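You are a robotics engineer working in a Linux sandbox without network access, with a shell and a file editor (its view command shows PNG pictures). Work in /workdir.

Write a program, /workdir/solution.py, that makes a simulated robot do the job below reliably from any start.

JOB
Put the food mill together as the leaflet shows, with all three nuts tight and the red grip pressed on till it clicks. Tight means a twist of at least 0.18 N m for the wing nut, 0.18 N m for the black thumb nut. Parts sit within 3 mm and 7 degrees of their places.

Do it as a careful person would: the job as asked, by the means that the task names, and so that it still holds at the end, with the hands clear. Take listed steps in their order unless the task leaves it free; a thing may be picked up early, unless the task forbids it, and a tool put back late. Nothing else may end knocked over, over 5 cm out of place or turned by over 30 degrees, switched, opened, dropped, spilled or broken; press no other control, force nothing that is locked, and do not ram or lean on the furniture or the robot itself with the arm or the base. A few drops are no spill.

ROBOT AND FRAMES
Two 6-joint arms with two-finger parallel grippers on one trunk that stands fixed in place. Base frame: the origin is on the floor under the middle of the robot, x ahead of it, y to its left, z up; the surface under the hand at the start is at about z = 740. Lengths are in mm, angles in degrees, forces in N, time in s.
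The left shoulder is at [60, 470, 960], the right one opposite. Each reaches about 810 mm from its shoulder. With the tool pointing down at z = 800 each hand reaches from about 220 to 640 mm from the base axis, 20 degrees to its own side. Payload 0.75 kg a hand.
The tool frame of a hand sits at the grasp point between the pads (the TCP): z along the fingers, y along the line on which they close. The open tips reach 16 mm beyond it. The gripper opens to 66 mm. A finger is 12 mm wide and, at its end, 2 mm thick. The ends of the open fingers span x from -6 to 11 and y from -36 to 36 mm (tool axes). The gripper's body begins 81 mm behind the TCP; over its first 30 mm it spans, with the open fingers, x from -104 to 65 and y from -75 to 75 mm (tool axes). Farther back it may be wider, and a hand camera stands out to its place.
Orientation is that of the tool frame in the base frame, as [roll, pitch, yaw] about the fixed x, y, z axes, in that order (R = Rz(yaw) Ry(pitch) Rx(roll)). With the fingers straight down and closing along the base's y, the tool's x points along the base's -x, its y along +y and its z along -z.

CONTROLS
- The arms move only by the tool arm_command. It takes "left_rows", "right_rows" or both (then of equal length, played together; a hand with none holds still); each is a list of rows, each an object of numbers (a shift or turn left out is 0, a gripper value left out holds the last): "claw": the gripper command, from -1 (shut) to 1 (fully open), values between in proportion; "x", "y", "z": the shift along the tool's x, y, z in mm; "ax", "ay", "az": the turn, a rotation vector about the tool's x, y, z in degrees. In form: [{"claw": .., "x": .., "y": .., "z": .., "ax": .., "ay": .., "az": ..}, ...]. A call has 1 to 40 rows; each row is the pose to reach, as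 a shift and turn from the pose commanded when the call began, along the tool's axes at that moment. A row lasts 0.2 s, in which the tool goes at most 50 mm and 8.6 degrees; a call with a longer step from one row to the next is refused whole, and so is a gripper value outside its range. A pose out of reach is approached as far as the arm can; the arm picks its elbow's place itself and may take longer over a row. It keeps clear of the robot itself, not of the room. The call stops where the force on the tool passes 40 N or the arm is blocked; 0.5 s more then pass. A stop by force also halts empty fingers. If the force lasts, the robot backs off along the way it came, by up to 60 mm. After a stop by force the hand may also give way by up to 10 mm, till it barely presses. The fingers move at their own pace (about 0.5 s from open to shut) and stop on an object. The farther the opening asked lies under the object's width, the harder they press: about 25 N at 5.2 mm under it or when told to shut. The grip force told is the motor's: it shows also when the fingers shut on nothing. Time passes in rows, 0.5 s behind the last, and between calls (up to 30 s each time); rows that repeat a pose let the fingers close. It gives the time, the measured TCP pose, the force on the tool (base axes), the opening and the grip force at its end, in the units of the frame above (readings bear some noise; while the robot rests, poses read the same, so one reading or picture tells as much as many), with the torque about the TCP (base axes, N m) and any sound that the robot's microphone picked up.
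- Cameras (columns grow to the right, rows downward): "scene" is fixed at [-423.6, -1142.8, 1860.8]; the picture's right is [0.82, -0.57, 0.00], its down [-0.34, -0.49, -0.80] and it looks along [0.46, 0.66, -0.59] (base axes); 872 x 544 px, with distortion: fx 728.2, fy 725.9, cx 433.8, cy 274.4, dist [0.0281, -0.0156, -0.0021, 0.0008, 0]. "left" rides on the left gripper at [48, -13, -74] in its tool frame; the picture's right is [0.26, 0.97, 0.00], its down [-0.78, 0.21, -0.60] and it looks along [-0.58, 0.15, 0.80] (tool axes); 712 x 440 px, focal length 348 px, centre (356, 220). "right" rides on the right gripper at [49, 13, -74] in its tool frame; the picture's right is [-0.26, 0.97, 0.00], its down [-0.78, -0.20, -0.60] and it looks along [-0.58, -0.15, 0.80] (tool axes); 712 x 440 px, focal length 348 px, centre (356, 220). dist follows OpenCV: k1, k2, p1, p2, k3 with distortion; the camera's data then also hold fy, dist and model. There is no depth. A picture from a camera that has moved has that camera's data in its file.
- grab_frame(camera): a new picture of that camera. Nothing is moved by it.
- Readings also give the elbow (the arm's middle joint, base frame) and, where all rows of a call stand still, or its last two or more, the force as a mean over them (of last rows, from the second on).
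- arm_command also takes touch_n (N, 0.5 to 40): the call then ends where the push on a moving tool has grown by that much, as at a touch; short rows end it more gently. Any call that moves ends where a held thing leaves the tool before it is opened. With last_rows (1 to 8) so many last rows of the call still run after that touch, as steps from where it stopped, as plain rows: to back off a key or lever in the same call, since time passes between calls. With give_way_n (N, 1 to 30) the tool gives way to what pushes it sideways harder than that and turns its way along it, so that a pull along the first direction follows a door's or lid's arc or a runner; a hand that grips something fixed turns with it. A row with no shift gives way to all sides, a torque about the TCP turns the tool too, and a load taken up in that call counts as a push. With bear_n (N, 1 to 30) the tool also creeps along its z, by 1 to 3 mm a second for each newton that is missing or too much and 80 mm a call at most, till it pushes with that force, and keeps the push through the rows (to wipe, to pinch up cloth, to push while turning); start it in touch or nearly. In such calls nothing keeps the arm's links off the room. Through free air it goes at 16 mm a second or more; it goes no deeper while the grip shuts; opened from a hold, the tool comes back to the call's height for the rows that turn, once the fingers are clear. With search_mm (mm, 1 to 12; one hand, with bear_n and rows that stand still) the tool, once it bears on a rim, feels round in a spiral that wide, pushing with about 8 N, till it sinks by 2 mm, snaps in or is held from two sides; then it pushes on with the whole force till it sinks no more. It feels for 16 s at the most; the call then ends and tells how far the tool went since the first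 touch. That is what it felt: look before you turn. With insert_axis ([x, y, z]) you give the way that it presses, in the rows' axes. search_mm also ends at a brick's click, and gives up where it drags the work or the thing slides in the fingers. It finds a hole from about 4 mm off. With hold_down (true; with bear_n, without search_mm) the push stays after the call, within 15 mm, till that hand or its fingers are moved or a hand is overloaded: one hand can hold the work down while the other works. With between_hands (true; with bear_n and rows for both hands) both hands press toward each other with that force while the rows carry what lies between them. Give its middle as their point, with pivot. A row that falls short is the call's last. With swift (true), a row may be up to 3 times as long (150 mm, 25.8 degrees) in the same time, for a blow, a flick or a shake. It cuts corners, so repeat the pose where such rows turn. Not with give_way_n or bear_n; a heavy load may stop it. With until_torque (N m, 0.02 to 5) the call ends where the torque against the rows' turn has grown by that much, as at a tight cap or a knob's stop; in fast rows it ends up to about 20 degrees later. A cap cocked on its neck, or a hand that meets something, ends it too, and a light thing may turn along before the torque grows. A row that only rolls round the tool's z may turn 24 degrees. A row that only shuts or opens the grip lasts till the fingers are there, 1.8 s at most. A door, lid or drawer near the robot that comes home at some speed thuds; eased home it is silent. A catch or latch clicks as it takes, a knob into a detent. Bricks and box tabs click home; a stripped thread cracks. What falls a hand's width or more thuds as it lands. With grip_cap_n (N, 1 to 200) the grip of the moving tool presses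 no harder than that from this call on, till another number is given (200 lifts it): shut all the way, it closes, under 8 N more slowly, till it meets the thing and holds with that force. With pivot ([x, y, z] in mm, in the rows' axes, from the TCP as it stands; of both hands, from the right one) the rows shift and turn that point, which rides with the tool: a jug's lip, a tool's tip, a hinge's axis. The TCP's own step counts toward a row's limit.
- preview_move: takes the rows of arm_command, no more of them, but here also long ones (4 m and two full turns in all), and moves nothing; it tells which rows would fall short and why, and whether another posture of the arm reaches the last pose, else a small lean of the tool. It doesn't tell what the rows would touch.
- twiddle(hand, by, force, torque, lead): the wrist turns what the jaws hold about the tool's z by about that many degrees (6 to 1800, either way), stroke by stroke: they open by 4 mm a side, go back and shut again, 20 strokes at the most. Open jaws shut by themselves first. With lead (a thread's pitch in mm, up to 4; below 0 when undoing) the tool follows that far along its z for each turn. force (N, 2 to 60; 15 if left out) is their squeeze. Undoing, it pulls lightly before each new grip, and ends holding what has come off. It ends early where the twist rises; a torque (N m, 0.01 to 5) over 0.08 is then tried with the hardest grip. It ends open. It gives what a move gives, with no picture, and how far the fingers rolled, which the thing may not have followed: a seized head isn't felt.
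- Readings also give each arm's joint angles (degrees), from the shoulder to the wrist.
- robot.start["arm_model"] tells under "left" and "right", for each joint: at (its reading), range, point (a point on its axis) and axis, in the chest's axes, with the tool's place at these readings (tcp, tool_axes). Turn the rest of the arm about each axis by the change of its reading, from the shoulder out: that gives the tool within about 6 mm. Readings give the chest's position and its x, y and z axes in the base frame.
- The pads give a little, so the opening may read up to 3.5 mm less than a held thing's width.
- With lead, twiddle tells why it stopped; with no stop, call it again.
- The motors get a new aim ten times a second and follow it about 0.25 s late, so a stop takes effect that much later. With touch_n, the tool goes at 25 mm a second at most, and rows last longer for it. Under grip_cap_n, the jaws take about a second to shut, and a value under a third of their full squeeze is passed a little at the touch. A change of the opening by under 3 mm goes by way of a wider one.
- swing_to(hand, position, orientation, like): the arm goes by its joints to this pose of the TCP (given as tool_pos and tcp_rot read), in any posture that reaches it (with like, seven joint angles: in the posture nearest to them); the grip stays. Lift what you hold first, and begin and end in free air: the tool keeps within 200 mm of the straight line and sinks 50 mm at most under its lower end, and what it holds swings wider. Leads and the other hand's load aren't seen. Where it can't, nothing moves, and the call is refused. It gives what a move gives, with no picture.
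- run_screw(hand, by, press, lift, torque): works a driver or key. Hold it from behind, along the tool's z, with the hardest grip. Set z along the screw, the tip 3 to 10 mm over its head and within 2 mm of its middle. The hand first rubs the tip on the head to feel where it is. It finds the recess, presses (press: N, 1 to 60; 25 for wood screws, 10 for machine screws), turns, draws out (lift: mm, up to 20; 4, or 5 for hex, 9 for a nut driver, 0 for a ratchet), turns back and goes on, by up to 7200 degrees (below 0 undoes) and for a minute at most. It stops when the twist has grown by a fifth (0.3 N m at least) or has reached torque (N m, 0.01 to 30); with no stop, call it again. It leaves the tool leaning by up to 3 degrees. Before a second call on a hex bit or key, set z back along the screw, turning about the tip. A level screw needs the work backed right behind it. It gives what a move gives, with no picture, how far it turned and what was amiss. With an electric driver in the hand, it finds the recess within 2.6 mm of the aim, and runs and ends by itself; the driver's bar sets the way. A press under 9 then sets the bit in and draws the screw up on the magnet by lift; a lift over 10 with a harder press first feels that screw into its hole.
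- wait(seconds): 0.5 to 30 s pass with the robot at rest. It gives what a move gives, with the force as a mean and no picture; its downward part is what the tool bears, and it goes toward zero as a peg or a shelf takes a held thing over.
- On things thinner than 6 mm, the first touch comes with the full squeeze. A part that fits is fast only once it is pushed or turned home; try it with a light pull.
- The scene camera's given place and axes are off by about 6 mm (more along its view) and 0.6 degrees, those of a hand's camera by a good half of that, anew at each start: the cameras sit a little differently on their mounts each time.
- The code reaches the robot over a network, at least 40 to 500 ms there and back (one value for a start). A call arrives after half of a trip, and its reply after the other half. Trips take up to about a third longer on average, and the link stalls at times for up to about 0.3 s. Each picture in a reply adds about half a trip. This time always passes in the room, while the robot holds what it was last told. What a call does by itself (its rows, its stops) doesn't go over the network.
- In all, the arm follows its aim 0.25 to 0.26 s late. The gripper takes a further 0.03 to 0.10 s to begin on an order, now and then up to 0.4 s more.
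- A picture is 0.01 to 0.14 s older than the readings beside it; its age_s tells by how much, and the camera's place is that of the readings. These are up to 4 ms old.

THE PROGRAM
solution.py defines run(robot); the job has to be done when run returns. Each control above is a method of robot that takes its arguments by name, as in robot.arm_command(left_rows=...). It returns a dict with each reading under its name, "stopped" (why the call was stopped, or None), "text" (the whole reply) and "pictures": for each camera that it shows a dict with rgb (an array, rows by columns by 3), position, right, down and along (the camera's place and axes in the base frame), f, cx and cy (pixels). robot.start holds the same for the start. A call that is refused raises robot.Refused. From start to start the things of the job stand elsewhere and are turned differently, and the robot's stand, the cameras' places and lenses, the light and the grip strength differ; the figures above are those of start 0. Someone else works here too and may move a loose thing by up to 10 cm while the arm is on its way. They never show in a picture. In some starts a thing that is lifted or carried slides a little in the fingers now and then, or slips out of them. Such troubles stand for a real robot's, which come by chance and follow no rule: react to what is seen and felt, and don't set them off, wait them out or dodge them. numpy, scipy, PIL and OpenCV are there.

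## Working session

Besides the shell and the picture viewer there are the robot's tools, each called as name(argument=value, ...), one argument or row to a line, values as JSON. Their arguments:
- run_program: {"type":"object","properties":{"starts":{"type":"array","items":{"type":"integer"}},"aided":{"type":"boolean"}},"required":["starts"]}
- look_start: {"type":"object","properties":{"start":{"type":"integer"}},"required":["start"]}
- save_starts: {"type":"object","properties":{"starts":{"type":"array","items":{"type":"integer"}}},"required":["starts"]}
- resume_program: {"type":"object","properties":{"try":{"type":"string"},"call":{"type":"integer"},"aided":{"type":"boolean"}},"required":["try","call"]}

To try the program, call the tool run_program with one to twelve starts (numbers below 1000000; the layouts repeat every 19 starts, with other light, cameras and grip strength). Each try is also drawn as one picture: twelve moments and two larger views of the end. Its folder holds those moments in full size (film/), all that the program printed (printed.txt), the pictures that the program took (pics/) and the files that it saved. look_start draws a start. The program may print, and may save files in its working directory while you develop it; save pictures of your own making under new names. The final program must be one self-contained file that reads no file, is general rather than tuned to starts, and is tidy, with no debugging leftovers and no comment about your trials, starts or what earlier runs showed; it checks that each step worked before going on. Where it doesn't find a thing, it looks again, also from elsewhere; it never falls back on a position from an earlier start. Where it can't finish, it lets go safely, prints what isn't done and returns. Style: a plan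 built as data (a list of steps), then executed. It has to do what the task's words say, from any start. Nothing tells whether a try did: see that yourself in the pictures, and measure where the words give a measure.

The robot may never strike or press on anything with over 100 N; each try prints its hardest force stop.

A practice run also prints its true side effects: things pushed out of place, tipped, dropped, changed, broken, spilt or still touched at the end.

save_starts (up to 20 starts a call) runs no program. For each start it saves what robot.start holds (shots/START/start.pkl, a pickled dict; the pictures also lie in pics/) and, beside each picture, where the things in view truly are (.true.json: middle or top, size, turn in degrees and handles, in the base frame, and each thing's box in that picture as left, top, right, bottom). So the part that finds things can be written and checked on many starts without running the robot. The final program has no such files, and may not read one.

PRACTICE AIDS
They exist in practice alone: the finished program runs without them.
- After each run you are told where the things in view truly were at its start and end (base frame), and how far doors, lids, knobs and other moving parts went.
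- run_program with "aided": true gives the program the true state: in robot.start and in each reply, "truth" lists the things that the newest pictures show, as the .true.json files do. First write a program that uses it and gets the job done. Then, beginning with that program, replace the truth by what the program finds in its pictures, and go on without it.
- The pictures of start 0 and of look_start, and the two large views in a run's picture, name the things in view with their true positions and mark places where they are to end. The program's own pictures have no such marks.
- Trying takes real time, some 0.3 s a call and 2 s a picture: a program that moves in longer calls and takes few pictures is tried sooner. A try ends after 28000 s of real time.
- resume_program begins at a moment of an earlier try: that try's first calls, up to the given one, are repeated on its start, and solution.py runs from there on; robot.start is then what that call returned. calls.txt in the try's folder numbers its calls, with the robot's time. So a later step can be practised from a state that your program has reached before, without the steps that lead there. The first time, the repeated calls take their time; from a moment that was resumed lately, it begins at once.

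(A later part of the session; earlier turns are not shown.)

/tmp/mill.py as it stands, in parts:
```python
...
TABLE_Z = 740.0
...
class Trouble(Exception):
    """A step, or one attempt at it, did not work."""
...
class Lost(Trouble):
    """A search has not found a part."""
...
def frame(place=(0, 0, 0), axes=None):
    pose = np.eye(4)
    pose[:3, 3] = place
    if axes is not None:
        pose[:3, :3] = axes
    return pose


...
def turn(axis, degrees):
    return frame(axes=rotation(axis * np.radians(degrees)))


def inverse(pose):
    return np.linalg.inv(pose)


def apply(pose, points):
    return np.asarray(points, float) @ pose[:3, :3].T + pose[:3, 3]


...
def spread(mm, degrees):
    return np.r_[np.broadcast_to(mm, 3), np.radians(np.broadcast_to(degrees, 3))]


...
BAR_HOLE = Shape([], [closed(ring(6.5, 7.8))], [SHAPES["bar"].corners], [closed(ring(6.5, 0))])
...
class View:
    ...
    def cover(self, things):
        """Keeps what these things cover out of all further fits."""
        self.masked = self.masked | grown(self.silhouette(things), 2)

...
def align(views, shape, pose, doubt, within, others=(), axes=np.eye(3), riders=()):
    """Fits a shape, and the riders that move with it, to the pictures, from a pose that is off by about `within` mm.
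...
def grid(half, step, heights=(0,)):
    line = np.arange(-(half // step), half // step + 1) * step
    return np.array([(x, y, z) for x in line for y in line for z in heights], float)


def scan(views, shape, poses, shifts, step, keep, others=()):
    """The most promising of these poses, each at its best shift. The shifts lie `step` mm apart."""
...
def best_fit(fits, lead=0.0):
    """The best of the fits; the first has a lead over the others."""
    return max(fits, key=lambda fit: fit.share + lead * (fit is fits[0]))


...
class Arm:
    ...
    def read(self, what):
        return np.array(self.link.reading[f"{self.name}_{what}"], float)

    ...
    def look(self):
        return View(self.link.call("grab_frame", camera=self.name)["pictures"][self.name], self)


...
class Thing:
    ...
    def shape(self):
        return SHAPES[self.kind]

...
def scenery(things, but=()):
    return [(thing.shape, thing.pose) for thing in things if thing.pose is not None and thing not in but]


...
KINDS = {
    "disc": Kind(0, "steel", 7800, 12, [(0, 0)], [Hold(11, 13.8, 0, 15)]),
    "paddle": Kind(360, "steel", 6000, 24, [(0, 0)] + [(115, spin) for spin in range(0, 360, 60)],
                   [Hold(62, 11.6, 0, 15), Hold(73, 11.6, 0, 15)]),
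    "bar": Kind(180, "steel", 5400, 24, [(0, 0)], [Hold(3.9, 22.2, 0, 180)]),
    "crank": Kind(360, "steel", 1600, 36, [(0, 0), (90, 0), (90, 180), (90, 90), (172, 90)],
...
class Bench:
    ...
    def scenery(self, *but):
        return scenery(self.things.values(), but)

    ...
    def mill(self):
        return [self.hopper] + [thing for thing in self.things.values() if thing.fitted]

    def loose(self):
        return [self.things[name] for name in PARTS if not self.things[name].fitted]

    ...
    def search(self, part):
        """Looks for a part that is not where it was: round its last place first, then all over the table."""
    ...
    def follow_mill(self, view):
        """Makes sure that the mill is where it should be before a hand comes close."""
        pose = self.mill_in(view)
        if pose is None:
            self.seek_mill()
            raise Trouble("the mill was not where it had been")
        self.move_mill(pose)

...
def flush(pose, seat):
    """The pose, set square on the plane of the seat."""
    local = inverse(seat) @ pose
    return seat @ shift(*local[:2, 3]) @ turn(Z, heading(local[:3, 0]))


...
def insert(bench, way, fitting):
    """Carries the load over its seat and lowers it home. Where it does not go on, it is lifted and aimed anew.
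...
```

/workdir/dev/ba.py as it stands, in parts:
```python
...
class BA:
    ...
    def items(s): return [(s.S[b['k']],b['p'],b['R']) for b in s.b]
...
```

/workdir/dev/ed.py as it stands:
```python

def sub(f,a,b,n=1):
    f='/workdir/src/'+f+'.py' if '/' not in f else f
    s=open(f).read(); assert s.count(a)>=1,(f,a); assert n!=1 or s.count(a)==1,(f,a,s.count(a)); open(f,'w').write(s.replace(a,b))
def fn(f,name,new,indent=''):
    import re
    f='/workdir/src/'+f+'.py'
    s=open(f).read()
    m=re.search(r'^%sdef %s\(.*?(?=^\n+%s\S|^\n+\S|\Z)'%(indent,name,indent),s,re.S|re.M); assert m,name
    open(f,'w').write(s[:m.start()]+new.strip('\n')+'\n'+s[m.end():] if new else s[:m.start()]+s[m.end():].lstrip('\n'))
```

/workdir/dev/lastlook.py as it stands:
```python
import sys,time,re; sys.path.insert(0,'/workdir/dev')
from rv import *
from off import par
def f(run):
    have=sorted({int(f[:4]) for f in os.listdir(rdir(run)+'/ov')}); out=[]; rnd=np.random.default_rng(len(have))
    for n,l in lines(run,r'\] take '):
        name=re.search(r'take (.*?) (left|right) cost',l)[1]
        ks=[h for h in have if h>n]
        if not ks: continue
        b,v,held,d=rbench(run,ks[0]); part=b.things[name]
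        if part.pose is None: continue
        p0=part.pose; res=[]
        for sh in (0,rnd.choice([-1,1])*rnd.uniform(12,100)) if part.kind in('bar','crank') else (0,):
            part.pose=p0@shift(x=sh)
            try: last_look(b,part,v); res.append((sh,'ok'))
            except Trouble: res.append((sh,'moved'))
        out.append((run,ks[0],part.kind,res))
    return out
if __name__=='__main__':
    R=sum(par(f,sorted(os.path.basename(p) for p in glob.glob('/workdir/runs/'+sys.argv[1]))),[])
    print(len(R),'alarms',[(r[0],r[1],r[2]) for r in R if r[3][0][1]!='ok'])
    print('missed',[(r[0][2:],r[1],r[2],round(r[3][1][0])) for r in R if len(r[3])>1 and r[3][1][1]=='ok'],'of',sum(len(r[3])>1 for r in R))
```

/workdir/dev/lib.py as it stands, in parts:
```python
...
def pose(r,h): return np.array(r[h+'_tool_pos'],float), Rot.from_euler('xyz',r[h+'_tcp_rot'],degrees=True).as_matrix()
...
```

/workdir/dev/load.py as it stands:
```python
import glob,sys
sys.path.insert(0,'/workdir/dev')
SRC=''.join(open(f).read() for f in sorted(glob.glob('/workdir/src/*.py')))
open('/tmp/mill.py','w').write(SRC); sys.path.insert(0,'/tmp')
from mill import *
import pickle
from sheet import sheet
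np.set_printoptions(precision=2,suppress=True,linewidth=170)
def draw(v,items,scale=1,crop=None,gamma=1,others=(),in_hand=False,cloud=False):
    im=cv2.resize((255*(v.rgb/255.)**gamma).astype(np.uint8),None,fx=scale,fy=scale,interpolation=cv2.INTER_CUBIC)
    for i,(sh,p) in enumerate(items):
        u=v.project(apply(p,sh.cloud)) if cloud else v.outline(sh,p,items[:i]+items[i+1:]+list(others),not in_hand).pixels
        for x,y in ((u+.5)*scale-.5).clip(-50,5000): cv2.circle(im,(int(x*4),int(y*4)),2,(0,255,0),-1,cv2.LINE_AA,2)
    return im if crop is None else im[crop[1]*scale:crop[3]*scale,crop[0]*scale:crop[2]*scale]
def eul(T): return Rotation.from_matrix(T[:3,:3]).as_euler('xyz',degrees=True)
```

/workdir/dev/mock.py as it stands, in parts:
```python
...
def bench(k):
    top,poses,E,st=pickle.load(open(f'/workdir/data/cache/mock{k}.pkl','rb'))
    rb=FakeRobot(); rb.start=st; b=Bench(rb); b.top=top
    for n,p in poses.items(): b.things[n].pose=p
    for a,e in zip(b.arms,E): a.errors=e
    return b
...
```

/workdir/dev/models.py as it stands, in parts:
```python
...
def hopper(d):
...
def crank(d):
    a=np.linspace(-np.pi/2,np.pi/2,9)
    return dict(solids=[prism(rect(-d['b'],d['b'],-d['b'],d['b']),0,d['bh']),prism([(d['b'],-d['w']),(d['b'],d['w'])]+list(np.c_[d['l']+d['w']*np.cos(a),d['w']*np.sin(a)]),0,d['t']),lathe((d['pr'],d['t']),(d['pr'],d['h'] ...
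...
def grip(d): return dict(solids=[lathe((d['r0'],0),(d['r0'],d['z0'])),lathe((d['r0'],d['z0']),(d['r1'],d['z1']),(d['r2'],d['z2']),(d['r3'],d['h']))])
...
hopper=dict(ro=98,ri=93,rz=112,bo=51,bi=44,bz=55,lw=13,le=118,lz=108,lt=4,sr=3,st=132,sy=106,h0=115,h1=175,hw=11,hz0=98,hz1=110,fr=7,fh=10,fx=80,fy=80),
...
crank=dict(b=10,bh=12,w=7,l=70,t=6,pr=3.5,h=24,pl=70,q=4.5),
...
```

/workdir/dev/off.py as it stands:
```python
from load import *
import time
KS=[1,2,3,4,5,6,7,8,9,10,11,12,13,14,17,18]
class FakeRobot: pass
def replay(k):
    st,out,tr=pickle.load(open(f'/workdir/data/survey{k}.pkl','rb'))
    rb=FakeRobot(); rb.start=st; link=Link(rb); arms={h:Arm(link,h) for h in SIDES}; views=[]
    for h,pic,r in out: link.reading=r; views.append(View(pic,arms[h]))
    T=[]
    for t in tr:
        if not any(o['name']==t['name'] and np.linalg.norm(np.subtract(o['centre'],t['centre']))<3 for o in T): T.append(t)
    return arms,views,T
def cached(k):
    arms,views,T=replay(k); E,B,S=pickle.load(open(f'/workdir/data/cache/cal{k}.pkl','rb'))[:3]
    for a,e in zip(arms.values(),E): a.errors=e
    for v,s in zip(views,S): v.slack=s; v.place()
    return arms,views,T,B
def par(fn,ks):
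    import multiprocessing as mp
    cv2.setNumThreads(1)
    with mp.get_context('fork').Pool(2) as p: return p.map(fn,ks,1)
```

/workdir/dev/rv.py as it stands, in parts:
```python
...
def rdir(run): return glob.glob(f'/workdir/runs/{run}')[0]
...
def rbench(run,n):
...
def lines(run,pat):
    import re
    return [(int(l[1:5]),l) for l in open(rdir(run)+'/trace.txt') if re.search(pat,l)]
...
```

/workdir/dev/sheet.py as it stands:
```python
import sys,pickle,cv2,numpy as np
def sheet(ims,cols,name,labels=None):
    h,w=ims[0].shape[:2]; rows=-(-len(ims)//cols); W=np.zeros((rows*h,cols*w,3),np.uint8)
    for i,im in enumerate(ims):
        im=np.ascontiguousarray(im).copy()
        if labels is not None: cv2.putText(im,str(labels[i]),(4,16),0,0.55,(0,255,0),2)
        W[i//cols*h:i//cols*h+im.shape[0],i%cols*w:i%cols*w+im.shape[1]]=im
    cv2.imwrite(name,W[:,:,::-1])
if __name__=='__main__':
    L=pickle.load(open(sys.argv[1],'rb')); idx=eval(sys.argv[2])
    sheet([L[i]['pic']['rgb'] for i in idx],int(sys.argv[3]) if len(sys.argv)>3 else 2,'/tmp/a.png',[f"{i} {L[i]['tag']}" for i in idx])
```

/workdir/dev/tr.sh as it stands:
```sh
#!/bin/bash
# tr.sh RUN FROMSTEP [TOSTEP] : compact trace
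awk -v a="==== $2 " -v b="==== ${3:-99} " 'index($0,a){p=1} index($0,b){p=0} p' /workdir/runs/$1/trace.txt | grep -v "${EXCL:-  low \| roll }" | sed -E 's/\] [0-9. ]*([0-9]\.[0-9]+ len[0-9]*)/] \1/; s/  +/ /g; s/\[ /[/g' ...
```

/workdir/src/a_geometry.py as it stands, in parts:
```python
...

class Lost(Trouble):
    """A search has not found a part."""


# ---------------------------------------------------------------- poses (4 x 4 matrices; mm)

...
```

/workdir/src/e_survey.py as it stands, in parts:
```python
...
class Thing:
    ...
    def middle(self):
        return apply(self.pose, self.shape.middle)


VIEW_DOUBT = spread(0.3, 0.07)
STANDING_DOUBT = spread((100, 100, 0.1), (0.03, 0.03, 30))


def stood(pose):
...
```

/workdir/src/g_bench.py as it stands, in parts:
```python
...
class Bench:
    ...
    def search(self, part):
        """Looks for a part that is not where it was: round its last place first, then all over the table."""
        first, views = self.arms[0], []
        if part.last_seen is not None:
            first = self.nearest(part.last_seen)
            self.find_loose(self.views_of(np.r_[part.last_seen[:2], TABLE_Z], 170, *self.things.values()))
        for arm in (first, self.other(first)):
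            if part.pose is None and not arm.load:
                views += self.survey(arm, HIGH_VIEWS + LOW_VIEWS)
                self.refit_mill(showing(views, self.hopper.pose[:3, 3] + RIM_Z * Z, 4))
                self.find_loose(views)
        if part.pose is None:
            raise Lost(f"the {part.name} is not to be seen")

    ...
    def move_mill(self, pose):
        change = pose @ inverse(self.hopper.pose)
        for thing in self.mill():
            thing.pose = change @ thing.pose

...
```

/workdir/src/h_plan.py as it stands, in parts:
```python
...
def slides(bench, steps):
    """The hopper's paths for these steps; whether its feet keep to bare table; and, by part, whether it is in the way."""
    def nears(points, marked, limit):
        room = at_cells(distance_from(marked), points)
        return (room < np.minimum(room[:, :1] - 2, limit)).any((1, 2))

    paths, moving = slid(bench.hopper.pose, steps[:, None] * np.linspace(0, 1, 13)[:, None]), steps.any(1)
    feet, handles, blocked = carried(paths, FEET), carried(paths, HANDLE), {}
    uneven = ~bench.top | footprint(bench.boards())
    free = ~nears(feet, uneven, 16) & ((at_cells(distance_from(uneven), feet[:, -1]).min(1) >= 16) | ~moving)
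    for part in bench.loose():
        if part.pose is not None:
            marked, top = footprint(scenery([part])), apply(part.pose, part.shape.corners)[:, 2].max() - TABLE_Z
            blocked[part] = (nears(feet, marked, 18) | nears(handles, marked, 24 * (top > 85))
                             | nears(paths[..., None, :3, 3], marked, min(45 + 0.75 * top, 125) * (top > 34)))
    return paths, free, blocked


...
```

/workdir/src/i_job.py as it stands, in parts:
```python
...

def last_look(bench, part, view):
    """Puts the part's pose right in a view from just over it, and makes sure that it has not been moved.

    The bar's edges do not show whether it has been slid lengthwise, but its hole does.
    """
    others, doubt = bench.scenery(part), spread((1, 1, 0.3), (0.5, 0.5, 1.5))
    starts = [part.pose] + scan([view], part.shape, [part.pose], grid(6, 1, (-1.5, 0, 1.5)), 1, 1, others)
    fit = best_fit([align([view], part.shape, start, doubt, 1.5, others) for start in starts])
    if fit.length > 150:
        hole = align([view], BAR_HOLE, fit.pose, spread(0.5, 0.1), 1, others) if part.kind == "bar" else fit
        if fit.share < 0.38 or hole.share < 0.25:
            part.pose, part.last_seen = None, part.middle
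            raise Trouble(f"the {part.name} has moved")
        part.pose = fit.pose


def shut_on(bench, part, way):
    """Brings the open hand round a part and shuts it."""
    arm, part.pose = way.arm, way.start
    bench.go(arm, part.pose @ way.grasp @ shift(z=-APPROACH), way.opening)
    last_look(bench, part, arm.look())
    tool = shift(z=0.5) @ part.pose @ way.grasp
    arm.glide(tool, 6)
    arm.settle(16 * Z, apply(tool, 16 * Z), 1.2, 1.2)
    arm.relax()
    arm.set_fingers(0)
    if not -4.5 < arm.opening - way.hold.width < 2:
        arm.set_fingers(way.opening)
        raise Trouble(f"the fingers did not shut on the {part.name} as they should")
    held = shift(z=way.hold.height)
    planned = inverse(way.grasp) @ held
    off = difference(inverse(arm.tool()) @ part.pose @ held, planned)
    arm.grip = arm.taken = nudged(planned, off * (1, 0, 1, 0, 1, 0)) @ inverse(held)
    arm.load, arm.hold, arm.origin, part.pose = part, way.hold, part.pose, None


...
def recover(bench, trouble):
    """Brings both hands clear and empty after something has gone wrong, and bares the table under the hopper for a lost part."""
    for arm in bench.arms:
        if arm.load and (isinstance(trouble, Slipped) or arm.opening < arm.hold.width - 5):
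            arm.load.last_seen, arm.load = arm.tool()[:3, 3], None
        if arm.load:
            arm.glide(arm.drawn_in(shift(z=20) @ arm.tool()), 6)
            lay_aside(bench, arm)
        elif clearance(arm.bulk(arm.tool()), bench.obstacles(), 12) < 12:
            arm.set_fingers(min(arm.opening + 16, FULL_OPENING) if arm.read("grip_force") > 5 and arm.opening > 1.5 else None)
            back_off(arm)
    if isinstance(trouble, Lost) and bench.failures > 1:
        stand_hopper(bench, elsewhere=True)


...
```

```bash
cd /workdir/dev && export OMP_NUM_THREADS=1 OPENBLAS_NUM_THREADS=1 && python - <<'EOF'
import sys; sys.path.insert(0,'/workdir/dev')
from ed import *
fn('i_job','last_look','''
def last_look(bench, part, view):
    """Puts the part's pose right in a view from just over it, and makes sure that it has not been moved.

    The bar's edges do not show whether it has been slid lengthwise, but its hole does.
    """
    others, doubt = bench.scenery(part), spread((1, 1, 0.3), (0.5, 0.5, 1.5))
    for shifts in (grid(6, 1, (-1.5, 0, 1.5)), grid(13, 1, (-3, -1.5, 0, 1.5, 3))):
        starts = [part.pose] + scan([view], part.shape, [part.pose], shifts, 1, 1, others)
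        fit = best_fit([align([view], part.shape, start, doubt, 1.5, others) for start in starts])
        hole = align([view], BAR_HOLE, fit.pose, spread(0.5, 0.1), 1, others) if part.kind == "bar" else fit
        if fit.length < 150:
            return part.pose
        if fit.share > 0.38 and hole.share > 0.25:
            return fit.pose
    part.pose, part.last_seen = None, part.middle
    raise Trouble(f"the {part.name} has moved")
''')
sub('i_job','    last_look(bench, part, arm.look())\n','    part.pose = last_look(bench, part, arm.look())\n')
sub('i_job','''after something has gone wrong, and bares the table under the hopper for a lost part."""''','''after something has gone wrong.

    Where it goes wrong again and again, the hopper is slid elsewhere: that bares the table under it and changes the arms' postures.
    """''')
sub('i_job','if isinstance(trouble, Lost) and bench.failures > 1:','if bench.failures in (2, 4, 6) and bench.top is not None:')
sub('a_geometry','''class Lost(Trouble):
    """A search has not found a part."""


''','')
sub('g_bench','raise Lost(','raise Trouble(')
sub('g_bench','''        change = pose @ inverse(self.hopper.pose)
        for thing in self.mill():
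''','''        """Takes this as the hopper's pose; what is fitted to it or lies on it goes along."""
        change = pose @ inverse(self.hopper.pose)
        perched = [part for part in self.loose() if part.pose is not None and part.span[0] > TABLE_Z + 30]
        for thing in self.mill() + perched:
''')
sub('e_survey','''        return apply(self.pose, self.shape.middle)
''','''        return apply(self.pose, self.shape.middle)

    @property
    def span(self):
        """The heights of its lowest and its highest point."""
        return np.sort(apply(self.pose, self.shape.corners)[:, 2])[[0, -1]]
''')
sub('h_plan','apply(part.pose, part.shape.corners)[:, 2].max() - TABLE_Z','part.span[1] - TABLE_Z')
EOF
python lastlook.py '03[4-8]_*'; cd ..;  bash dev/tr.sh 038_start168 9 11 | grep -v "found\|mill \|track" | cut -c1-170 | head -60
```

```text
629 alarms [('035_start115', 313, 'wing nut'), ('036_start146', 218, 'bar'), ('038_start168', 436, 'crank'), ('038_start174', 69, 'wing nut')]
missed [('4_start109', 193, 'bar', -17), ('4_start111', 439, 'crank', 50), ('5_start116', 435, 'crank', 97), ('5_start119', 418, 'crank', -19), ('5_start132', 428, 'crank', 78), ('6_start135', 504, 'crank', -16), ('6_start137', 68, 'crank', 81), ('6_start141', 194, 'bar', -17), ('6_start143', 461, 'crank', 12), ('7_start154', 634, 'crank', 73), ('7_start158', 198, 'bar', -17), ('7_start159', 404, 'crank', -16), ('8_start169', 421, 'crank', -22), ('8_start170', 69, 'crank', 56), ('8_start175', 68, 'crank', 81)] of 144
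[428 917s] ==== 9 set the crank on the square (cpu 98)
[434 933s] locate crank [552.8 -208.4 748.6] t0 [-0.2 -0.5 -0.5 0. 0.5 -0. ] 0.82 len1396 | true-off [0.6 -4.8 -0.2] tilt 0 z [749.0, 773.0]
[434 933s] take crank right cost 0.9 hold 7 tilt 7->7 open 36/36 to [407.5 -45.7 865. ] t0
[436 940s] TROUBLE Trouble('the crank has moved') <last_look:1845 <shut_on:1853 <w:2398 <take:1870 <take:2449 <put_on:2181
[440 948s] SEARCH crank
[473 1014s] locate crank [479.8 -227.4 748.7] t0 False 0.80 0.54 0.32 0.80 0.76 0.81 0.80 len1402 | true-off [0.4 -3.8 -0.1] tilt 0 z [749.0, 773.0]
[473 1014s] take crank right cost 1.1 hold 7 tilt 0->0 open 36/36 to [408.3 -47.1 864.9] t0
[480 1026s] settle [0.4 -0.1 -1. ]
[484 1030s] grip o19.5 [-0.3 0.3 -0.4 -0.2 0.3 0.7] best 0.76 first 0.75 len763
[488 1038s] grip o19.5 [0. -0.4 0.2 -0. -0.3 -0.2] best 0.73 first 0.73 len791
[491 1042s] grip o19.5 [0.1 0.2 -0.1 0.1 0.1 0.1] best 0.68 first 0.68 len783
[498 1050s] settle [-0.9 -0.7 -1.3]
[502 1057s] lower -> True -1.5 F [6.7 8.8 10. ]
[503 1057s] grip o19.5 [-0.2 -0.2 0.3 -0.4 -0.2 -0.3] best 0.63 first 0.63 len689
[503 1057s] let go crank [408.8 -47.1 863.3] t1
[510 1070s] inspect crank [-0.1 0.9 0.6 2.6 2.4 -89.4] 0.50 len1218 | true-off [1.3 -3.7 2.4] tilt 3 z [860.0, 889.0]
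[510 1070s] ==== 10 screw on the thumb nut (cpu 119)
[514 1083s] locate thumb nut [588.8 -461.5 740.5] t0 [-0.4 -0.2 -0.1 1.1 0.1 -2.9] 0.83 len625 | true-off [-1.2 -5.4 1.2] tilt 0 z [740.0, 757.0]
[514 1083s] take thumb nut right cost 0.3 hold 7.5 tilt 7->7 open 42/42 to [407.5 -47.9 884.9] t0
[518 1091s] settle [-0.5 -1.1 -0.1]
[522 1095s] grip o24.2 [-0. 0.2 0.5 -0.1 -0.9 0. ] best 0.68 first 0.68 len300
[525 1102s] grip o24.2 [-0.3 -0.1 0.4 -0.1 1.8 0. ] best 0.78 first 0.71 len305
[528 1106s] grip o24.2 [0. 0. -0. -0. 0.1 0. ] best 0.79 first 0.72 len305
[529 1109s] settle [-0.5 -0.1 -0.6]
[585 1195s] lower -> True 0.0 F [-0.7 -1.2 5.4]
[586 1195s] grip o24.2 [0.1 0. -0.1 0.1 -0.2 -0. ] best 0.75 first 0.71 len302
[586 1195s] let go thumb nut [406.7 -48.3 884.5] t0
[593 1208s] inspect thumb nut [3.8 0.1 0.1 0.5 0.9 0.3] 0.74 len483 | true-off [2.2 -3.5 1.3] tilt 0 z [884.0, 901.0]
[593 1208s] TROUBLE Trouble('the thumb nut does not sit in its place') <put_on:2185 <screw_on:2285 <carry_out:2323
[597 1218s] inspect thumb nut [3.1 -0. 0.6 -0.1 0.8 -0.4] 0.69 len490 | true-off [1.5 -3.9 2. ] tilt 0 z [884.0, 901.0]
[601 1228s] locate thumb nut [408.3 -47. 883.8] t2 [0.8 0. -1.5 0.5 -2.2 -3. ] 0.75 len613 | true-off [2. -3.9 0.4] tilt 0 z [884.0, 901.0]
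[601 1228s] take thumb nut right cost 0.4 hold 7.5 tilt 8->7 open 42/42 to [405.3 -49.3 884.7] t0
[604 1235s] settle [-0.5 -0.2 -0.8]
[608 1239s] grip o24.8 [-0.4 -0. -0.2 -0.3 0.5 0. ] best 0.75 first 0.72 len331
[611 1242s] grip o24.8 [0.1 0. -0.1 0. 0.2 -0. ] best 0.74 first 0.74 len332
[614 1246s] grip o24.8 [-0. 0. 0.1 -0.1 0. 0. ] best 0.76 first 0.76 len331
[615 1248s] settle [-0.2 -0.7 -1. ]
[676 1346s] lower -> True 3.0 F [1.6 0.9 6.7]
[677 1346s] grip o24.7 [-0.1 0. 0. 0. -0.6 -0. ] best 0.76 first 0.75 len332
[677 1346s] let go thumb nut [405.2 -48.1 887.3] t1
[684 1359s] inspect thumb nut [3. 0.6 0.5 -0.9 0.7 -15.9] 0.70 len492 | true-off [2.1 -3.7 0.7] tilt 0 z [884.0, 901.0]
[684 1359s] TROUBLE Trouble('the thumb nut does not sit in its place') <put_on:2185 <screw_on:2285 <carry_out:2323
[688 1369s] inspect thumb nut [1.8 -0.5 0.8 -1.8 -0.4 -13.2] 0.75 len495 | true-off [1.9 -3.6 1.5] tilt 0 z [884.0, 901.0]
[693 1387s] settle [-1.3 0.4 -0.1]
[698 1399s] settle [0.3 -0.4 -0.9]
[760 1565s] inspect thumb nut [-1.4 0.4 -5.6 1.1 0.2 -135.5] 0.76 len486 | true-off [1.2 -3.8 1.5] tilt 0 z [878.0, 895.0]
```

```bash
cd /workdir && bash dev/tr.sh 038_start168 9 11 | grep "mill \|track\|inspect\|lower" | cut -c1-130 | sed -n 4,40p; cd dev;  python crop.py 038_start168:508,510,525,528,591,593:crank 130
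```

```text
[488 1038s] track True [-0.3 -0.4 -0.2 0.1 -0. -0.1] z0.5 best 0.86 first 0.86 len1691
[488 1038s] on mill paddle [-0.1 0.2 0. 0. 0. -0.3] best 0.60 len500
[491 1042s] track True [-0. -0.2 0.3 0.1 -0. 0.1] z0.9 best 0.87 first 0.87 len1731
[491 1042s] on mill paddle [0.2 -0. 0. 0. 0. -0.3] best 0.68 len342
[502 1057s] lower -> True -1.5 F [6.7 8.8 10. ]
[510 1070s] mill True [-0.6 -0.4 0.6 -0.4 0.3 0. ] 0.76 len4519
[510 1070s] on mill paddle [-0.1 -0.2 0. -0. -0. -0.7] best 0.62 len891
[510 1070s] inspect crank [-0.1 0.9 0.6 2.6 2.4 -89.4] 0.50 len1218 | true-off [1.3 -3.7 2.4] tilt 3 z [860.0, 889.0]
[525 1102s] track True [0. -0.4 -1. 0.3 -0.2 -0.1] z0.4 best 0.88 first 0.87 len1685
[525 1102s] on mill crank [-1.4 -1.2 -0. 0. -0. 0.3] best 0.38 len502
[528 1106s] track True [-0.1 -0.2 0.5 -0. 0.1 -0. ] z1.0 best 0.89 first 0.88 len1790
[528 1106s] on mill crank [-0.9 -0.8 -0. 0. -0. 0.1] best 0.39 len567
[585 1195s] lower -> True 0.0 F [-0.7 -1.2 5.4]
[593 1208s] mill True [-0.2 -0.3 0.2 -0.3 0.2 0.1] 0.56 len4127
[593 1208s] on mill crank [0. 0.8 -0. -0. -0. -0.7] best 0.33 len879
[593 1208s] inspect thumb nut [3.8 0.1 0.1 0.5 0.9 0.3] 0.74 len483 | true-off [2.2 -3.5 1.3] tilt 0 z [884.0, 901.0]
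[597 1218s] mill True [-0.2 -0.3 0.2 -0. -0.1 -0. ] 0.74 len4351
[597 1218s] on mill crank [0.3 0.4 -0. 0. 0. 0.1] best 0.42 len873
[597 1218s] inspect thumb nut [3.1 -0. 0.6 -0.1 0.8 -0.4] 0.69 len490 | true-off [1.5 -3.9 2. ] tilt 0 z [884.0, 901.0]
[611 1242s] track True [-1.3 -1.5 -0.6 0.3 -0.2 0.1] z0.7 best 0.89 first 0.71 len1629
[611 1242s] on mill crank [0.2 -0.3 -0. 0. -0. 0.5] best 0.37 len567
[614 1246s] track True [0.2 -0.3 0.3 0. 0. -0. ] z0.9 best 0.88 first 0.88 len1812
[614 1246s] on mill crank [-0. -0. -0. 0. -0. 0.3] best 0.29 len541
[676 1346s] lower -> True 3.0 F [1.6 0.9 6.7]
[684 1359s] mill True [-0.5 0.1 -0.7 0.1 0. 0.1] 0.70 len4361
[684 1359s] on mill crank [0.7 0.2 -0. 0. -0. 0.2] best 0.35 len953
[684 1359s] inspect thumb nut [3. 0.6 0.5 -0.9 0.7 -15.9] 0.70 len492 | true-off [2.1 -3.7 0.7] tilt 0 z [884.0, 901.0]
[688 1369s] mill True [-0.5 -0.5 0.5 -0.4 0.1 -0.1] 0.70 len4410
[688 1369s] on mill crank [0.1 1.2 -0. -0. -0. -2.1] best 0.44 len840
[688 1369s] inspect thumb nut [1.8 -0.5 0.8 -1.8 -0.4 -13.2] 0.75 len495 | true-off [1.9 -3.6 1.5] tilt 0 z [884.0, 901.0]
[697 1395s] track True [-1.7 -1.1 0.1 0. -0.4 -0.1] z0.8 best 0.79 first 0.45 len2458
[697 1395s] on mill thumb nut [0.1 0.4 -0. -0. 0. 0. ] best 0.57 len374
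[760 1565s] mill True [-0.1 -2.4 0.3 0. 0.4 0.5] 0.62 len4126
[760 1565s] on mill crank [1. 1.1 -0. 0.6 0.2 122.1] best 0.56 len912
[760 1565s] inspect thumb nut [-1.4 0.4 -5.6 1.1 0.2 -135.5] 0.76 len486 | true-off [1.2 -3.8 1.5] tilt 0 z [878.0, 895.0]
```

View /tmp/a.png

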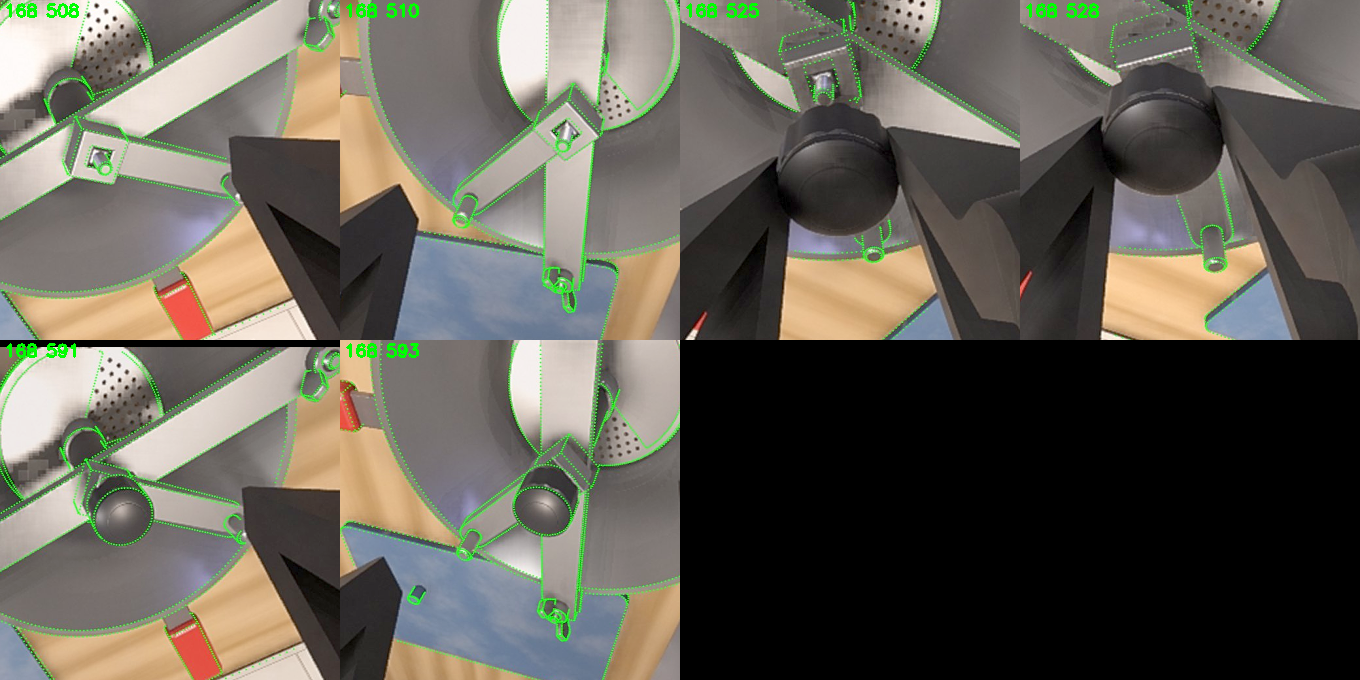

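```bash
cd /workdir && cat > /tmp/t.py <<'EOF'
import glob,re,numpy as np,collections
D=collections.defaultdict(list); T=[]
for f in sorted(glob.glob('/workdir/runs/03[4-8]_*/trace.txt')):
    n=0
    for l in open(f):
        m=re.search(r'\] take (.*?) (left|right) cost',l)
        if m: cur='wing' if 'wing' in m[1] else m[1]
        if '   low ' in l: n+=1
        if ' lower -> ' in l: D[cur].append(n if 'True' in l else -n); n=0
        m=re.search(r'inspect crank.*tilt (\d+)',l)
        if m: T.append(int(m[1]))
for k,v in D.items():
    v=np.array(v); print(k,len(v),'direct',((v>0)&(v<=6)).sum(),'spiral',((v>6)&(v<=18)).sum(),'dab',(v>18).sum(),'fail',(v<0).sum())
print(collections.Counter(T))
EOF
python /tmp/t.py
```

```text
disc 61 direct 61 spiral 0 dab 0 fail 0
paddle 59 direct 59 spiral 0 dab 0 fail 0
sleeve 58 direct 0 spiral 58 dab 0 fail 0
bar 58 direct 29 spiral 24 dab 5 fail 0
wing 122 direct 109 spiral 10 dab 3 fail 0
crank 59 direct 44 spiral 8 dab 3 fail 4
thumb nut 54 direct 48 spiral 2 dab 4 fail 0
grip 53 direct 50 spiral 3 dab 0 fail 0
Counter({3: 54, 4: 2})
```

```bash
cd /workdir/dev && export OMP_NUM_THREADS=1 OPENBLAS_NUM_THREADS=1 && cat > /tmp/t.py <<'EOF'
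import sys,re; sys.path.insert(0,'/workdir/dev')
from rv import *
from off import par
def f(run):
    out=[]
    st=[n for n,l in lines(run,'==== 10 ')]; en=[n for n,l in lines(run,'let go thumb nut')]
    if not st or not en: return out
    for n,l in lines(run,'on mill crank'):
        if st[0]<n<en[-1] and os.path.exists(f'{rdir(run)}/ov/{n:04d}.pkl'):
            b,v,held,d=rbench(run,n)
            if not held: continue
            v.cover(held); b.follow_mill(v); c=b.things['crank']; p=b.things['paddle']
            c.pose=flush(frame(apply(p.pose,77*Z))@frame(axes=c.pose[:3,:3]),c.pose); o=b.scenery(c); doubt=spread((0.8, 0.8, 0.3), (0.2, 0.2, 3)); r=[]
            for s in (0,3):
                ff=align([v],c.shape,c.pose@turn(Y,s),doubt,1.2,o); r+=[ff.share,*(inverse(c.pose)@ff.pose)[:2,3]]
            out.append(r)
    return out
if __name__=='__main__':
    R=np.array(sum(par(f,sorted(os.path.basename(p) for p in glob.glob('/workdir/runs/03[68]_*'))),[]))
    print(len(R),R.mean(0),R.std(0),(R[:,3]>R[:,0]).mean())
EOF
python /tmp/t.py
```

```text
46 [ 0.51  0.14 -0.21  0.57 -0.21 -0.22] [0.08 0.31 0.39 0.08 0.32 0.39] 0.8695652173913043
```

```bash
cd /workdir/dev && export OMP_NUM_THREADS=1 OPENBLAS_NUM_THREADS=1 && python - <<'EOF'
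import sys; sys.path.insert(0,'/workdir/dev')
from ed import *
fn('g_bench','refit_on_mill','''
    def refit_on_mill(self, views, part, turns=0):
        """Follows a fitted part that has a little play, or may have turned by up to `turns` degrees.

        The crank droops as long as its nut is loose.
        """
        others, pose = self.scenery(part), part.pose
        doubt, droops = spread((0.8, 0.8, 0.3), (0.2, 0.2, 3)), [turn(Y, 0)] + [turn(Y, 3)] * (part.kind == "crank")
        fits = [best_fit([align(views, part.shape, pose @ droop, doubt, 1.2, others) for droop in droops])]
        if turns and KINDS[part.kind].period:
            poses = [pose @ turn(Z, yaw) @ droop for yaw, droop in product(range(-turns, turns, 2), droops)]
            found = scan(views, part.shape, poses, grid(1, 1), 1.5, 3, others)
            fits += [align(views, part.shape, start, doubt, 1.2, others) for start in found]
        fit = best_fit(fits, lead=0.04)
        if fit.share > 0.25:
            part.pose = flush(fit.pose, pose)
''','    ')
EOF
cd ..; bash dev/tr.sh 038_start166 7 8 | grep -v "found\|mill " | cut -c1-150 | head -24;  bash dev/tr.sh 038_start173 2 3 | grep -v "found\|mill " | cut -c1-150 | head -24
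```

```text
[216 381s] ==== 7 screw on the first wing nut (cpu 69)
[222 399s] locate first wing nut [554.2 -68. 746.9] t50 [-1. -0.8 0.2 -1.3 4.5 -1.8] 0.59 len663 | true-off [2.9 -0.6 0.3] tilt 49 z [735.0, 770.0]
[222 399s] slide [366.7 89.3] 4 [356.7 119.3] 4
[226 414s] track True [0. 0.3 -0.2 0.2 -0.2 0.3] z0.2 best 0.78 first 0.78 len2041
[230 421s] swing [-0.8 -8.4 -0.3 0.2 -0.4 -4.8] [354.8 104.7] -4 0.68 0.77 0.77 len1957
[232 423s] swing [0. 0. 0. 0. 0. 0.] [353.6 126.5] 0.40 len1895
[234 425s] swing [-2.6 -14. 0.5 -0.2 -0.2 -12. ] [351.4 107.5] -7 0.56 0.60 0.66 len1920
[241 439s] slide [351.9 105.9] -5 [361.9 125.9] -5
[243 445s] track True [-0.6 0.2 -0.9 0.1 -0.3 0.5] z-0.0 best 0.78 first 0.78 len2053
[247 452s] swing [-0.3 0. -0.2 0.3 -0.2 1. ] [351.6 113. ] -8 0.64 0.66 0.75 len1893
[249 455s] swing [-0.1 -5.3 -0.4 0.1 -0.3 -2.7] [362.1 122.3] -9 0.74 0.73 0.74 len1917
[251 457s] swing [-0.8 -9.7 -0.3 0.3 -0.2 -5.4] [361.8 123.4] -8 0.76 0.77 0.73 len1975
[264 490s] locate first wing nut [554. -68.9 747.3] t49 [-0.3 -0.9 0.4 0.9 -4.1 1.9] 0.53 len673 | true-off [2.1 -1.6 0.9] tilt 48 z [735.0, 770.0]
[264 490s] take first wing nut right cost 8.6 hold 7 tilt 35->84 open 30/30 to [344.1 17.6 866.4] t0
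[268 499s] settle [-0.4 -0.5 -0.9]
[271 503s] force right [18.4, 11.0, -8.2]
[272 503s] grip o12.7 [-0.1 -0.2 -2. -0.6 -0.8 -0.1] best 0.72 first 0.54 len374
[275 508s] grip o12.7 [-0. 0. -0.1 -0.1 0.3 -0.1] best 0.75 first 0.75 len373
[275 508s] track True [0.6 -2.2 -1.3 -0.5 0. -0.5] z-0.5 best 0.73 first 0.23 len1011
[278 512s] grip o12.7 [0. -0. -0. 0. -0.1 -0. ] best 0.74 first 0.73 len373
[278 512s] track True [1.3 -4.7 -0.3 0.2 0. 0.6] z-0.8 best 0.59 first 0.58 len905
[280 515s] settle [-0.1 -0.6 -0.8]
[306 556s] lower -> True -1.2 F [-1.5 -0.4 2.7]
[307 556s] grip o12.7 [-0.1 0. 0.1 -0.1 -0.4 0.1] best 0.76 first 0.76 len334
[74 157s] ==== 2 lay the disc in the hopper (cpu 35)
[78 169s] locate disc [361. 386.4 749.5] t2 [0.9 0.7 -0.4 -1.1 -1.2 -1.9] 0.77 len2012 | true-off [-2.2 2.7 1. ] tilt 0 z [749.0, 768.0]
[78 169s] take disc left cost 0.2 hold 11 tilt 2->0 open 30/30 to [359.4 58. 784.2] t0
[83 178s] settle [1. -0. 0.]
[87 182s] TROUBLE Slipped('the disc is gone from the fingers') <check_grip:1503 <w:2398 <take:1872 <take:2449 <put_on:2181 <carry_out:2323
[88 184s] STOP stopped in row 1 (left hand): the held thing left the tool; the commanded pose is now the measured one
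[88 184s] TROUBLE Slipped('something slipped out of the left hand') <command:787 <play:796 <w:2398 <_myplay:2452 <follow:822 <travel:1312
[95 196s] SEARCH disc
[103 213s] locate disc [359.8 386.7 750.6] t0 False 0.75 0.75 0.15 0.75 0.75 0.76 0.56 len2033 | true-off [-1.2 2.7 2.2] tilt 0 z [749.0, 768.0]
[103 213s] take disc left cost 0.4 hold 11 tilt 7->7 open 30/30 to [359.2 57.6 785. ] t0
[107 220s] settle [-0.5 0.6 -1. ]
[111 224s] grip o12.4 [-0.2 -0.2 -0.2 0.2 0. 0. ] best 0.84 first 0.84 len770
[116 234s] grip o12.4 [-0.4 0.2 4. 0.3 -0. -0.2] best 0.80 first 0.35 len772
[116 234s] track True [-0.2 -0.1 -0.8 -0.1 0.1 0. ] z0.2 best 0.80 first 0.80 len1100
[119 238s] grip o12.4 [0. -0. -0.2 -0. 0. -0.2] best 0.82 first 0.82 len771
[119 238s] track True [0. 0. -0. 0. 0. 0.] z0.2 best 0.00 first 0.00 len0
[120 240s] settle [0.5 -0.3 0.4]
[122 243s] lower -> True -0.4 F [-9.1 12.5 7.3]
[123 243s] grip o12.4 [0.2 0.1 -0.1 0.4 0.5 0.3] best 0.59 first 0.52 len764
[123 243s] let go disc [359.1 57.2 783.9] t1
[130 256s] inspect disc [0.1 0.5 -0.2 0.5 -0.7 44.7] 0.64 len1900 | true-off [-1.7 1.9 0.1] tilt 0 z [784.0, 803.0]
```

```bash
cd /workdir; bash dev/tr.sh 038_start174 1 2 | grep -v "mill " | cut -c1-150 | head -9;  bash dev/tr.sh 038_start174 8 9 | grep -v "found\|mill " | cut -c1-150 | head -12; bash dev/tr.sh 038_start174 11 12 | grep -v "found\|mill \|track" | cut -c1-130 | awk '!/ press /|| ++k%4==0' | head -50
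```

```text
[59 106s] ==== 1 stand the hopper within reach (cpu 25)
[65 134s] locate second wing nut [303.8 68.6 740.6] t0 [0.1 0.7 0.2 -0. 0.3 -0.4] 0.62 len703 | true-off [-1.1 1.6 1. ] tilt 0 z [740.0, 757.0]
[65 134s] take second wing nut left cost 2.9 hold 4.5 tilt 21->21 open 30/30 to [575. 300. 748.9] t0
[69 140s] TROUBLE Trouble('the second wing nut has moved') <last_look:1845 <shut_on:1853 <w:2398 <take:1870 <take:2449 <relay:1895
[71 144s] slide [436.3 100.3] 0 [416.3 60.3] 0
[75 152s] track True [0.8 -0.1 0.5 -0.1 0.3 -0.2] z0.8 best 0.78 first 0.78 len2283
[79 159s] swing [-2.5 3.1 0.9 0.1 -0.1 -2.4] [422.1 73.2] -1 0.77 0.75 0.75 len1895
[81 163s] swing [-3.1 3.4 0.7 -0.1 -0.1 -2.6] [416.7 59.4] -1 0.79 0.79 0.45 len1943
[344 712s] ==== 8 screw on the second wing nut (cpu 97)
[348 721s] locate second wing nut [294.8 -7.3 740.4] t0 [-0.6 1.1 0.6 2.4 1.1 -0.7] 0.69 len682 | true-off [-1.2 0.7 0.8] tilt 0 z [740.0, 757.0]
[348 721s] take second wing nut left cost 9.0 hold 11 tilt 21->21 open 47/47 to [419.9 165.8 866.1] t0
[354 748s] settle [-0.1 0.9 -0.1]
[357 753s] TROUBLE Trouble('the fingers did not shut on the second wing nut as they should') <shut_on:1861 <w:2398 <take:1870 <take:2449 <put_on:2181 
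[375 795s] SEARCH second wing nut
[385 822s] locate second wing nut [326.4 40.7 740.1] t1 [30.9 43.3 1.1 -0.8 0.5 -131.9] 0.56 len555 | true-off [-1.6 1.8 0.5] tilt 0 z [740.0, 757.0]
[390 835s] locate grip [289.7 138. 740.7] t0 [0.9 1.3 1.2 0.2 -1. -2.1] 0.77 len749 | true-off [-0.3 2.1 0.8] tilt 0 z [740.0, 778.0]
[390 835s] take grip left cost 1.1 hold 27 tilt 7->7 open 43/43 to [350. 325. 748.9] t0
[395 847s] settle [-0.2 0.6 0.9]
[399 851s] grip o26.5 [0.3 -0.2 0.8 -0.1 -0.7 0. ] best 0.65 first 0.65 len502
[403 857s] grip o26.5 [0.1 -0. -0.3 -0. -0.3 0. ] best 0.72 first 0.72 len488
[686 1536s] locate grip [348.6 325.5 751.2] t0 [-0.4 0.2 0.7 0.3 0.1 2.7] 0.66 len844 | true-off [0.6 1.4 2.3] tilt 0 z [749.0, 78
[686 1536s] take grip left cost 0.2 hold 27 tilt 0->0 open 43/43 to [317.7 40.4 873.4] t0
[689 1543s] settle [-0.8 0. 0.5]
[693 1547s] grip o26.3 [1.8 -0.5 0.4 -0.5 1.4 -0. ] best 0.67 first 0.52 len480
[696 1553s] grip o26.3 [-0.2 0.1 0.1 0.2 0. -0. ] best 0.65 first 0.55 len479
[699 1557s] grip o26.3 [-1.2 0. -0.1 0.1 -1.3 0. ] best 0.67 first 0.61 len479
[701 1560s] settle [0.6 0.1 -0.2]
[703 1563s] lower -> True 3.4 F [-0.2 -0.8 4. ]
[704 1563s] grip o26.3 [0.1 0. -0.4 0.1 0. 0. ] best 0.63 first 0.63 len480
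[705 1564s] heard: snap
[706 1568s] eased [318.1 40.7 876.5] F [-2.7 3.6 -10.7]
[706 1568s] let go grip [318.1 40.7 876.5] t0
[707 1569s] heard: pop
[713 1580s] inspect grip [1.9 0.7 0.5 0.2 -0.4 59.2] 0.66 len628 | true-off [-1.7 1.7 1.6] tilt 1 z [872.0, 911.0]
[713 1580s] TROUBLE Trouble('the grip was not heard to click') <put_on:2185 <carry_out:2323
[717 1589s] inspect grip [1.7 0.6 0. 0.4 0.1 59. ] 0.69 len619 | true-off [-1.3 1.3 1.9] tilt 1 z [872.0, 911.0]
[721 1599s] locate grip [316.9 38.1 873.4] t1 [-0.8 -0.2 -0.3 -0.3 -0.2 2.3] 0.65 len790 | true-off [-2.2 1.2 1.5] tilt 1 z [872.0
[721 1599s] take grip left cost 0.2 hold 27 tilt 7->7 open 43/43 to [318.7 39.8 873.8] t1
[726 1610s] settle [-0.3 0.5 -0.7]
[730 1614s] press [318.2 38. 872.9] t0.8 o26.4 F [1. -2.2 0.3] [0.2 0. -0.1]
[733 1617s] heard: snap
[734 1620s] eased [317.6 39.5 873.7] F [1. 0. -9.3]
[734 1620s] let go grip [317.6 39.5 873.7] t1
[742 1632s] inspect grip [1.3 -0.6 0.7 -1.4 -0.6 60.5] 0.59 len638 | true-off [-2.4 1.5 2.4] tilt 0 z [872.0, 910.0]
```

```bash
cd /workdir && cat > /tmp/t.py <<'EOF'
import glob,re,numpy as np,collections
for f in sorted(glob.glob('/workdir/runs/03[6-8]_*/trace.txt')):
    L=open(f).read().splitlines(); out=[]
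    k=[i for i,l in enumerate(L) if '==== 11' in l]
    if not k: continue
    seat=None;last=None
    for l in L[k[0]:]:
        m=re.search(r'take grip.* to \[(.*?)\]',l)
        if m: seat=float(m[1].split()[2])
        m=re.search(r' press \[(.*?)\]',l)
        if m: last=float(m[1].split()[2])-seat; n+=1
        if 'lower ->' in l: n=0
        m=re.search(r'eased \[(.*?)\] F \[(.*?)\]',l)
        if m: out.append(f"n{n} p{last if last is None else round(last,1)} e{float(m[1].split()[2])-seat:+.1f} F{m[2].split()[2]}")
        if 'pop' in l: out.append('POP')
        m=re.search(r'inspect grip \[(.*?)\].*tilt (\d+) z \[(.*?),',l)
        if m: out.append(f't{m[2]} z{m[3][:3]}')
    print(f[-13:-10],*out,end=' | ')
print()
D=collections.defaultdict(list)
for f in glob.glob('/workdir/runs/03[3-8]_*/trace.txt'):
    cur=None
    for l in open(f):
        m=re.search(r'\] take (.*?) (left|right) cost (\S+) hold (\S+)',l)
        if m: cur=('wing' if 'wing' in m[1] else m[1],m[4])
        if cur and ('TROUBLE' in l or '  grip o' in l): D[cur].append('did not shut' in l or 'gone' in l or 'slipped' in l) if 'moved' not in l else 0; cur=None
print({k:(len(v),sum(v)) for k,v in sorted(D.items())})
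EOF
python /tmp/t.py
```

```text
115 n4 p-1.8 e-0.2 F-4. t0 z872 | 121 n1 p-2.0 e+0.0 F-9.6 t1 z870 | 133 n4 p0.1 e+1.8 F-9.3 t0 z872 | 134 n3 p0.4 e+2.8 F-4.3 t0 z872 | 135 n8 p-0.7 e+1.1 F-5.3 t1 z871 | 137 n10 p2.5 e+4.0 F-0.5 t1 z871 | 139 n6 p-2.3 e-1.2 F-7.7 t1 z871 | 141 n3 p-0.4 e+1.7 F-7.6 t0 z872 | 143 n3 p-1.0 e+2.5 F-7.8 t0 z872 | 146 n6 p-1.6 e-0.4 F-8.6 t2 z869 | 150 n5 p-0.8 e+1.2 F-8.5 t1 z872 | 153 | 154 n8 p-1.8 e+0.9 F-3.3 t1 z871 | 155 n4 p-0.8 e+2.6 F-5.1 t0 z872 | 157 | 158 n6 p-0.4 e+1.7 F-7.7 t0 z872 | 159 n3 p-1.7 e+1.1 F-5.5 t0 z872 | 160 n6 p-3.7 e-0.3 F-9.6 t0 z872 | 163 n7 p-2.2 e-0.2 F-7.7 t0 z872 | 164 n6 p-2.7 e-1.4 F-8. t2 z869 | 165 n4 p-1.8 e+0.5 F-9.7 t0 z872 | 166 n2 p0.5 e+1.4 F-5.9 t0 z872 | 168 n4 p-2.2 e+0.9 F-10.4 t0 z872 | 169 n10 p-0.9 e+3.5 F-8.7 t0 z872 | 170 n9 p-1.1 e+0.4 F-3.8 t0 z872 | 171 n3 p-0.4 e+1.1 F-5.1 t0 z872 | 172 n5 p-1.8 e+0.7 F-7.1 t1 z871 | 173 n4 p0.5 e+1.4 F-6.1 t1 z871 | 174 n1 p0.5 e+3.1 F-10.7 POP t1 z872 t1 z872 n6 p-2.0 e-0.1 F-9.3 t0 z872 | 175 n3 p-1.5 e+0.2 F-3.6 t1 z871 | 
{('bar', '3.9'): (75, 0), ('crank', '12.5'): (20, 1), ('crank', '7'): (77, 0), ('disc', '11'): (84, 1), ('grip', '27'): (74, 0), ('paddle', '62'): (73, 0), ('paddle', '73'): (1, 0), ('sleeve', '31'): (76, 0), ('thumb nut', '7.5'): (77, 0), ('wing', '10'): (67, 0), ('wing', '11'): (6, 6), ('wing', '4.5'): (107, 1), ('wing', '7'): (3, 0)}
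```

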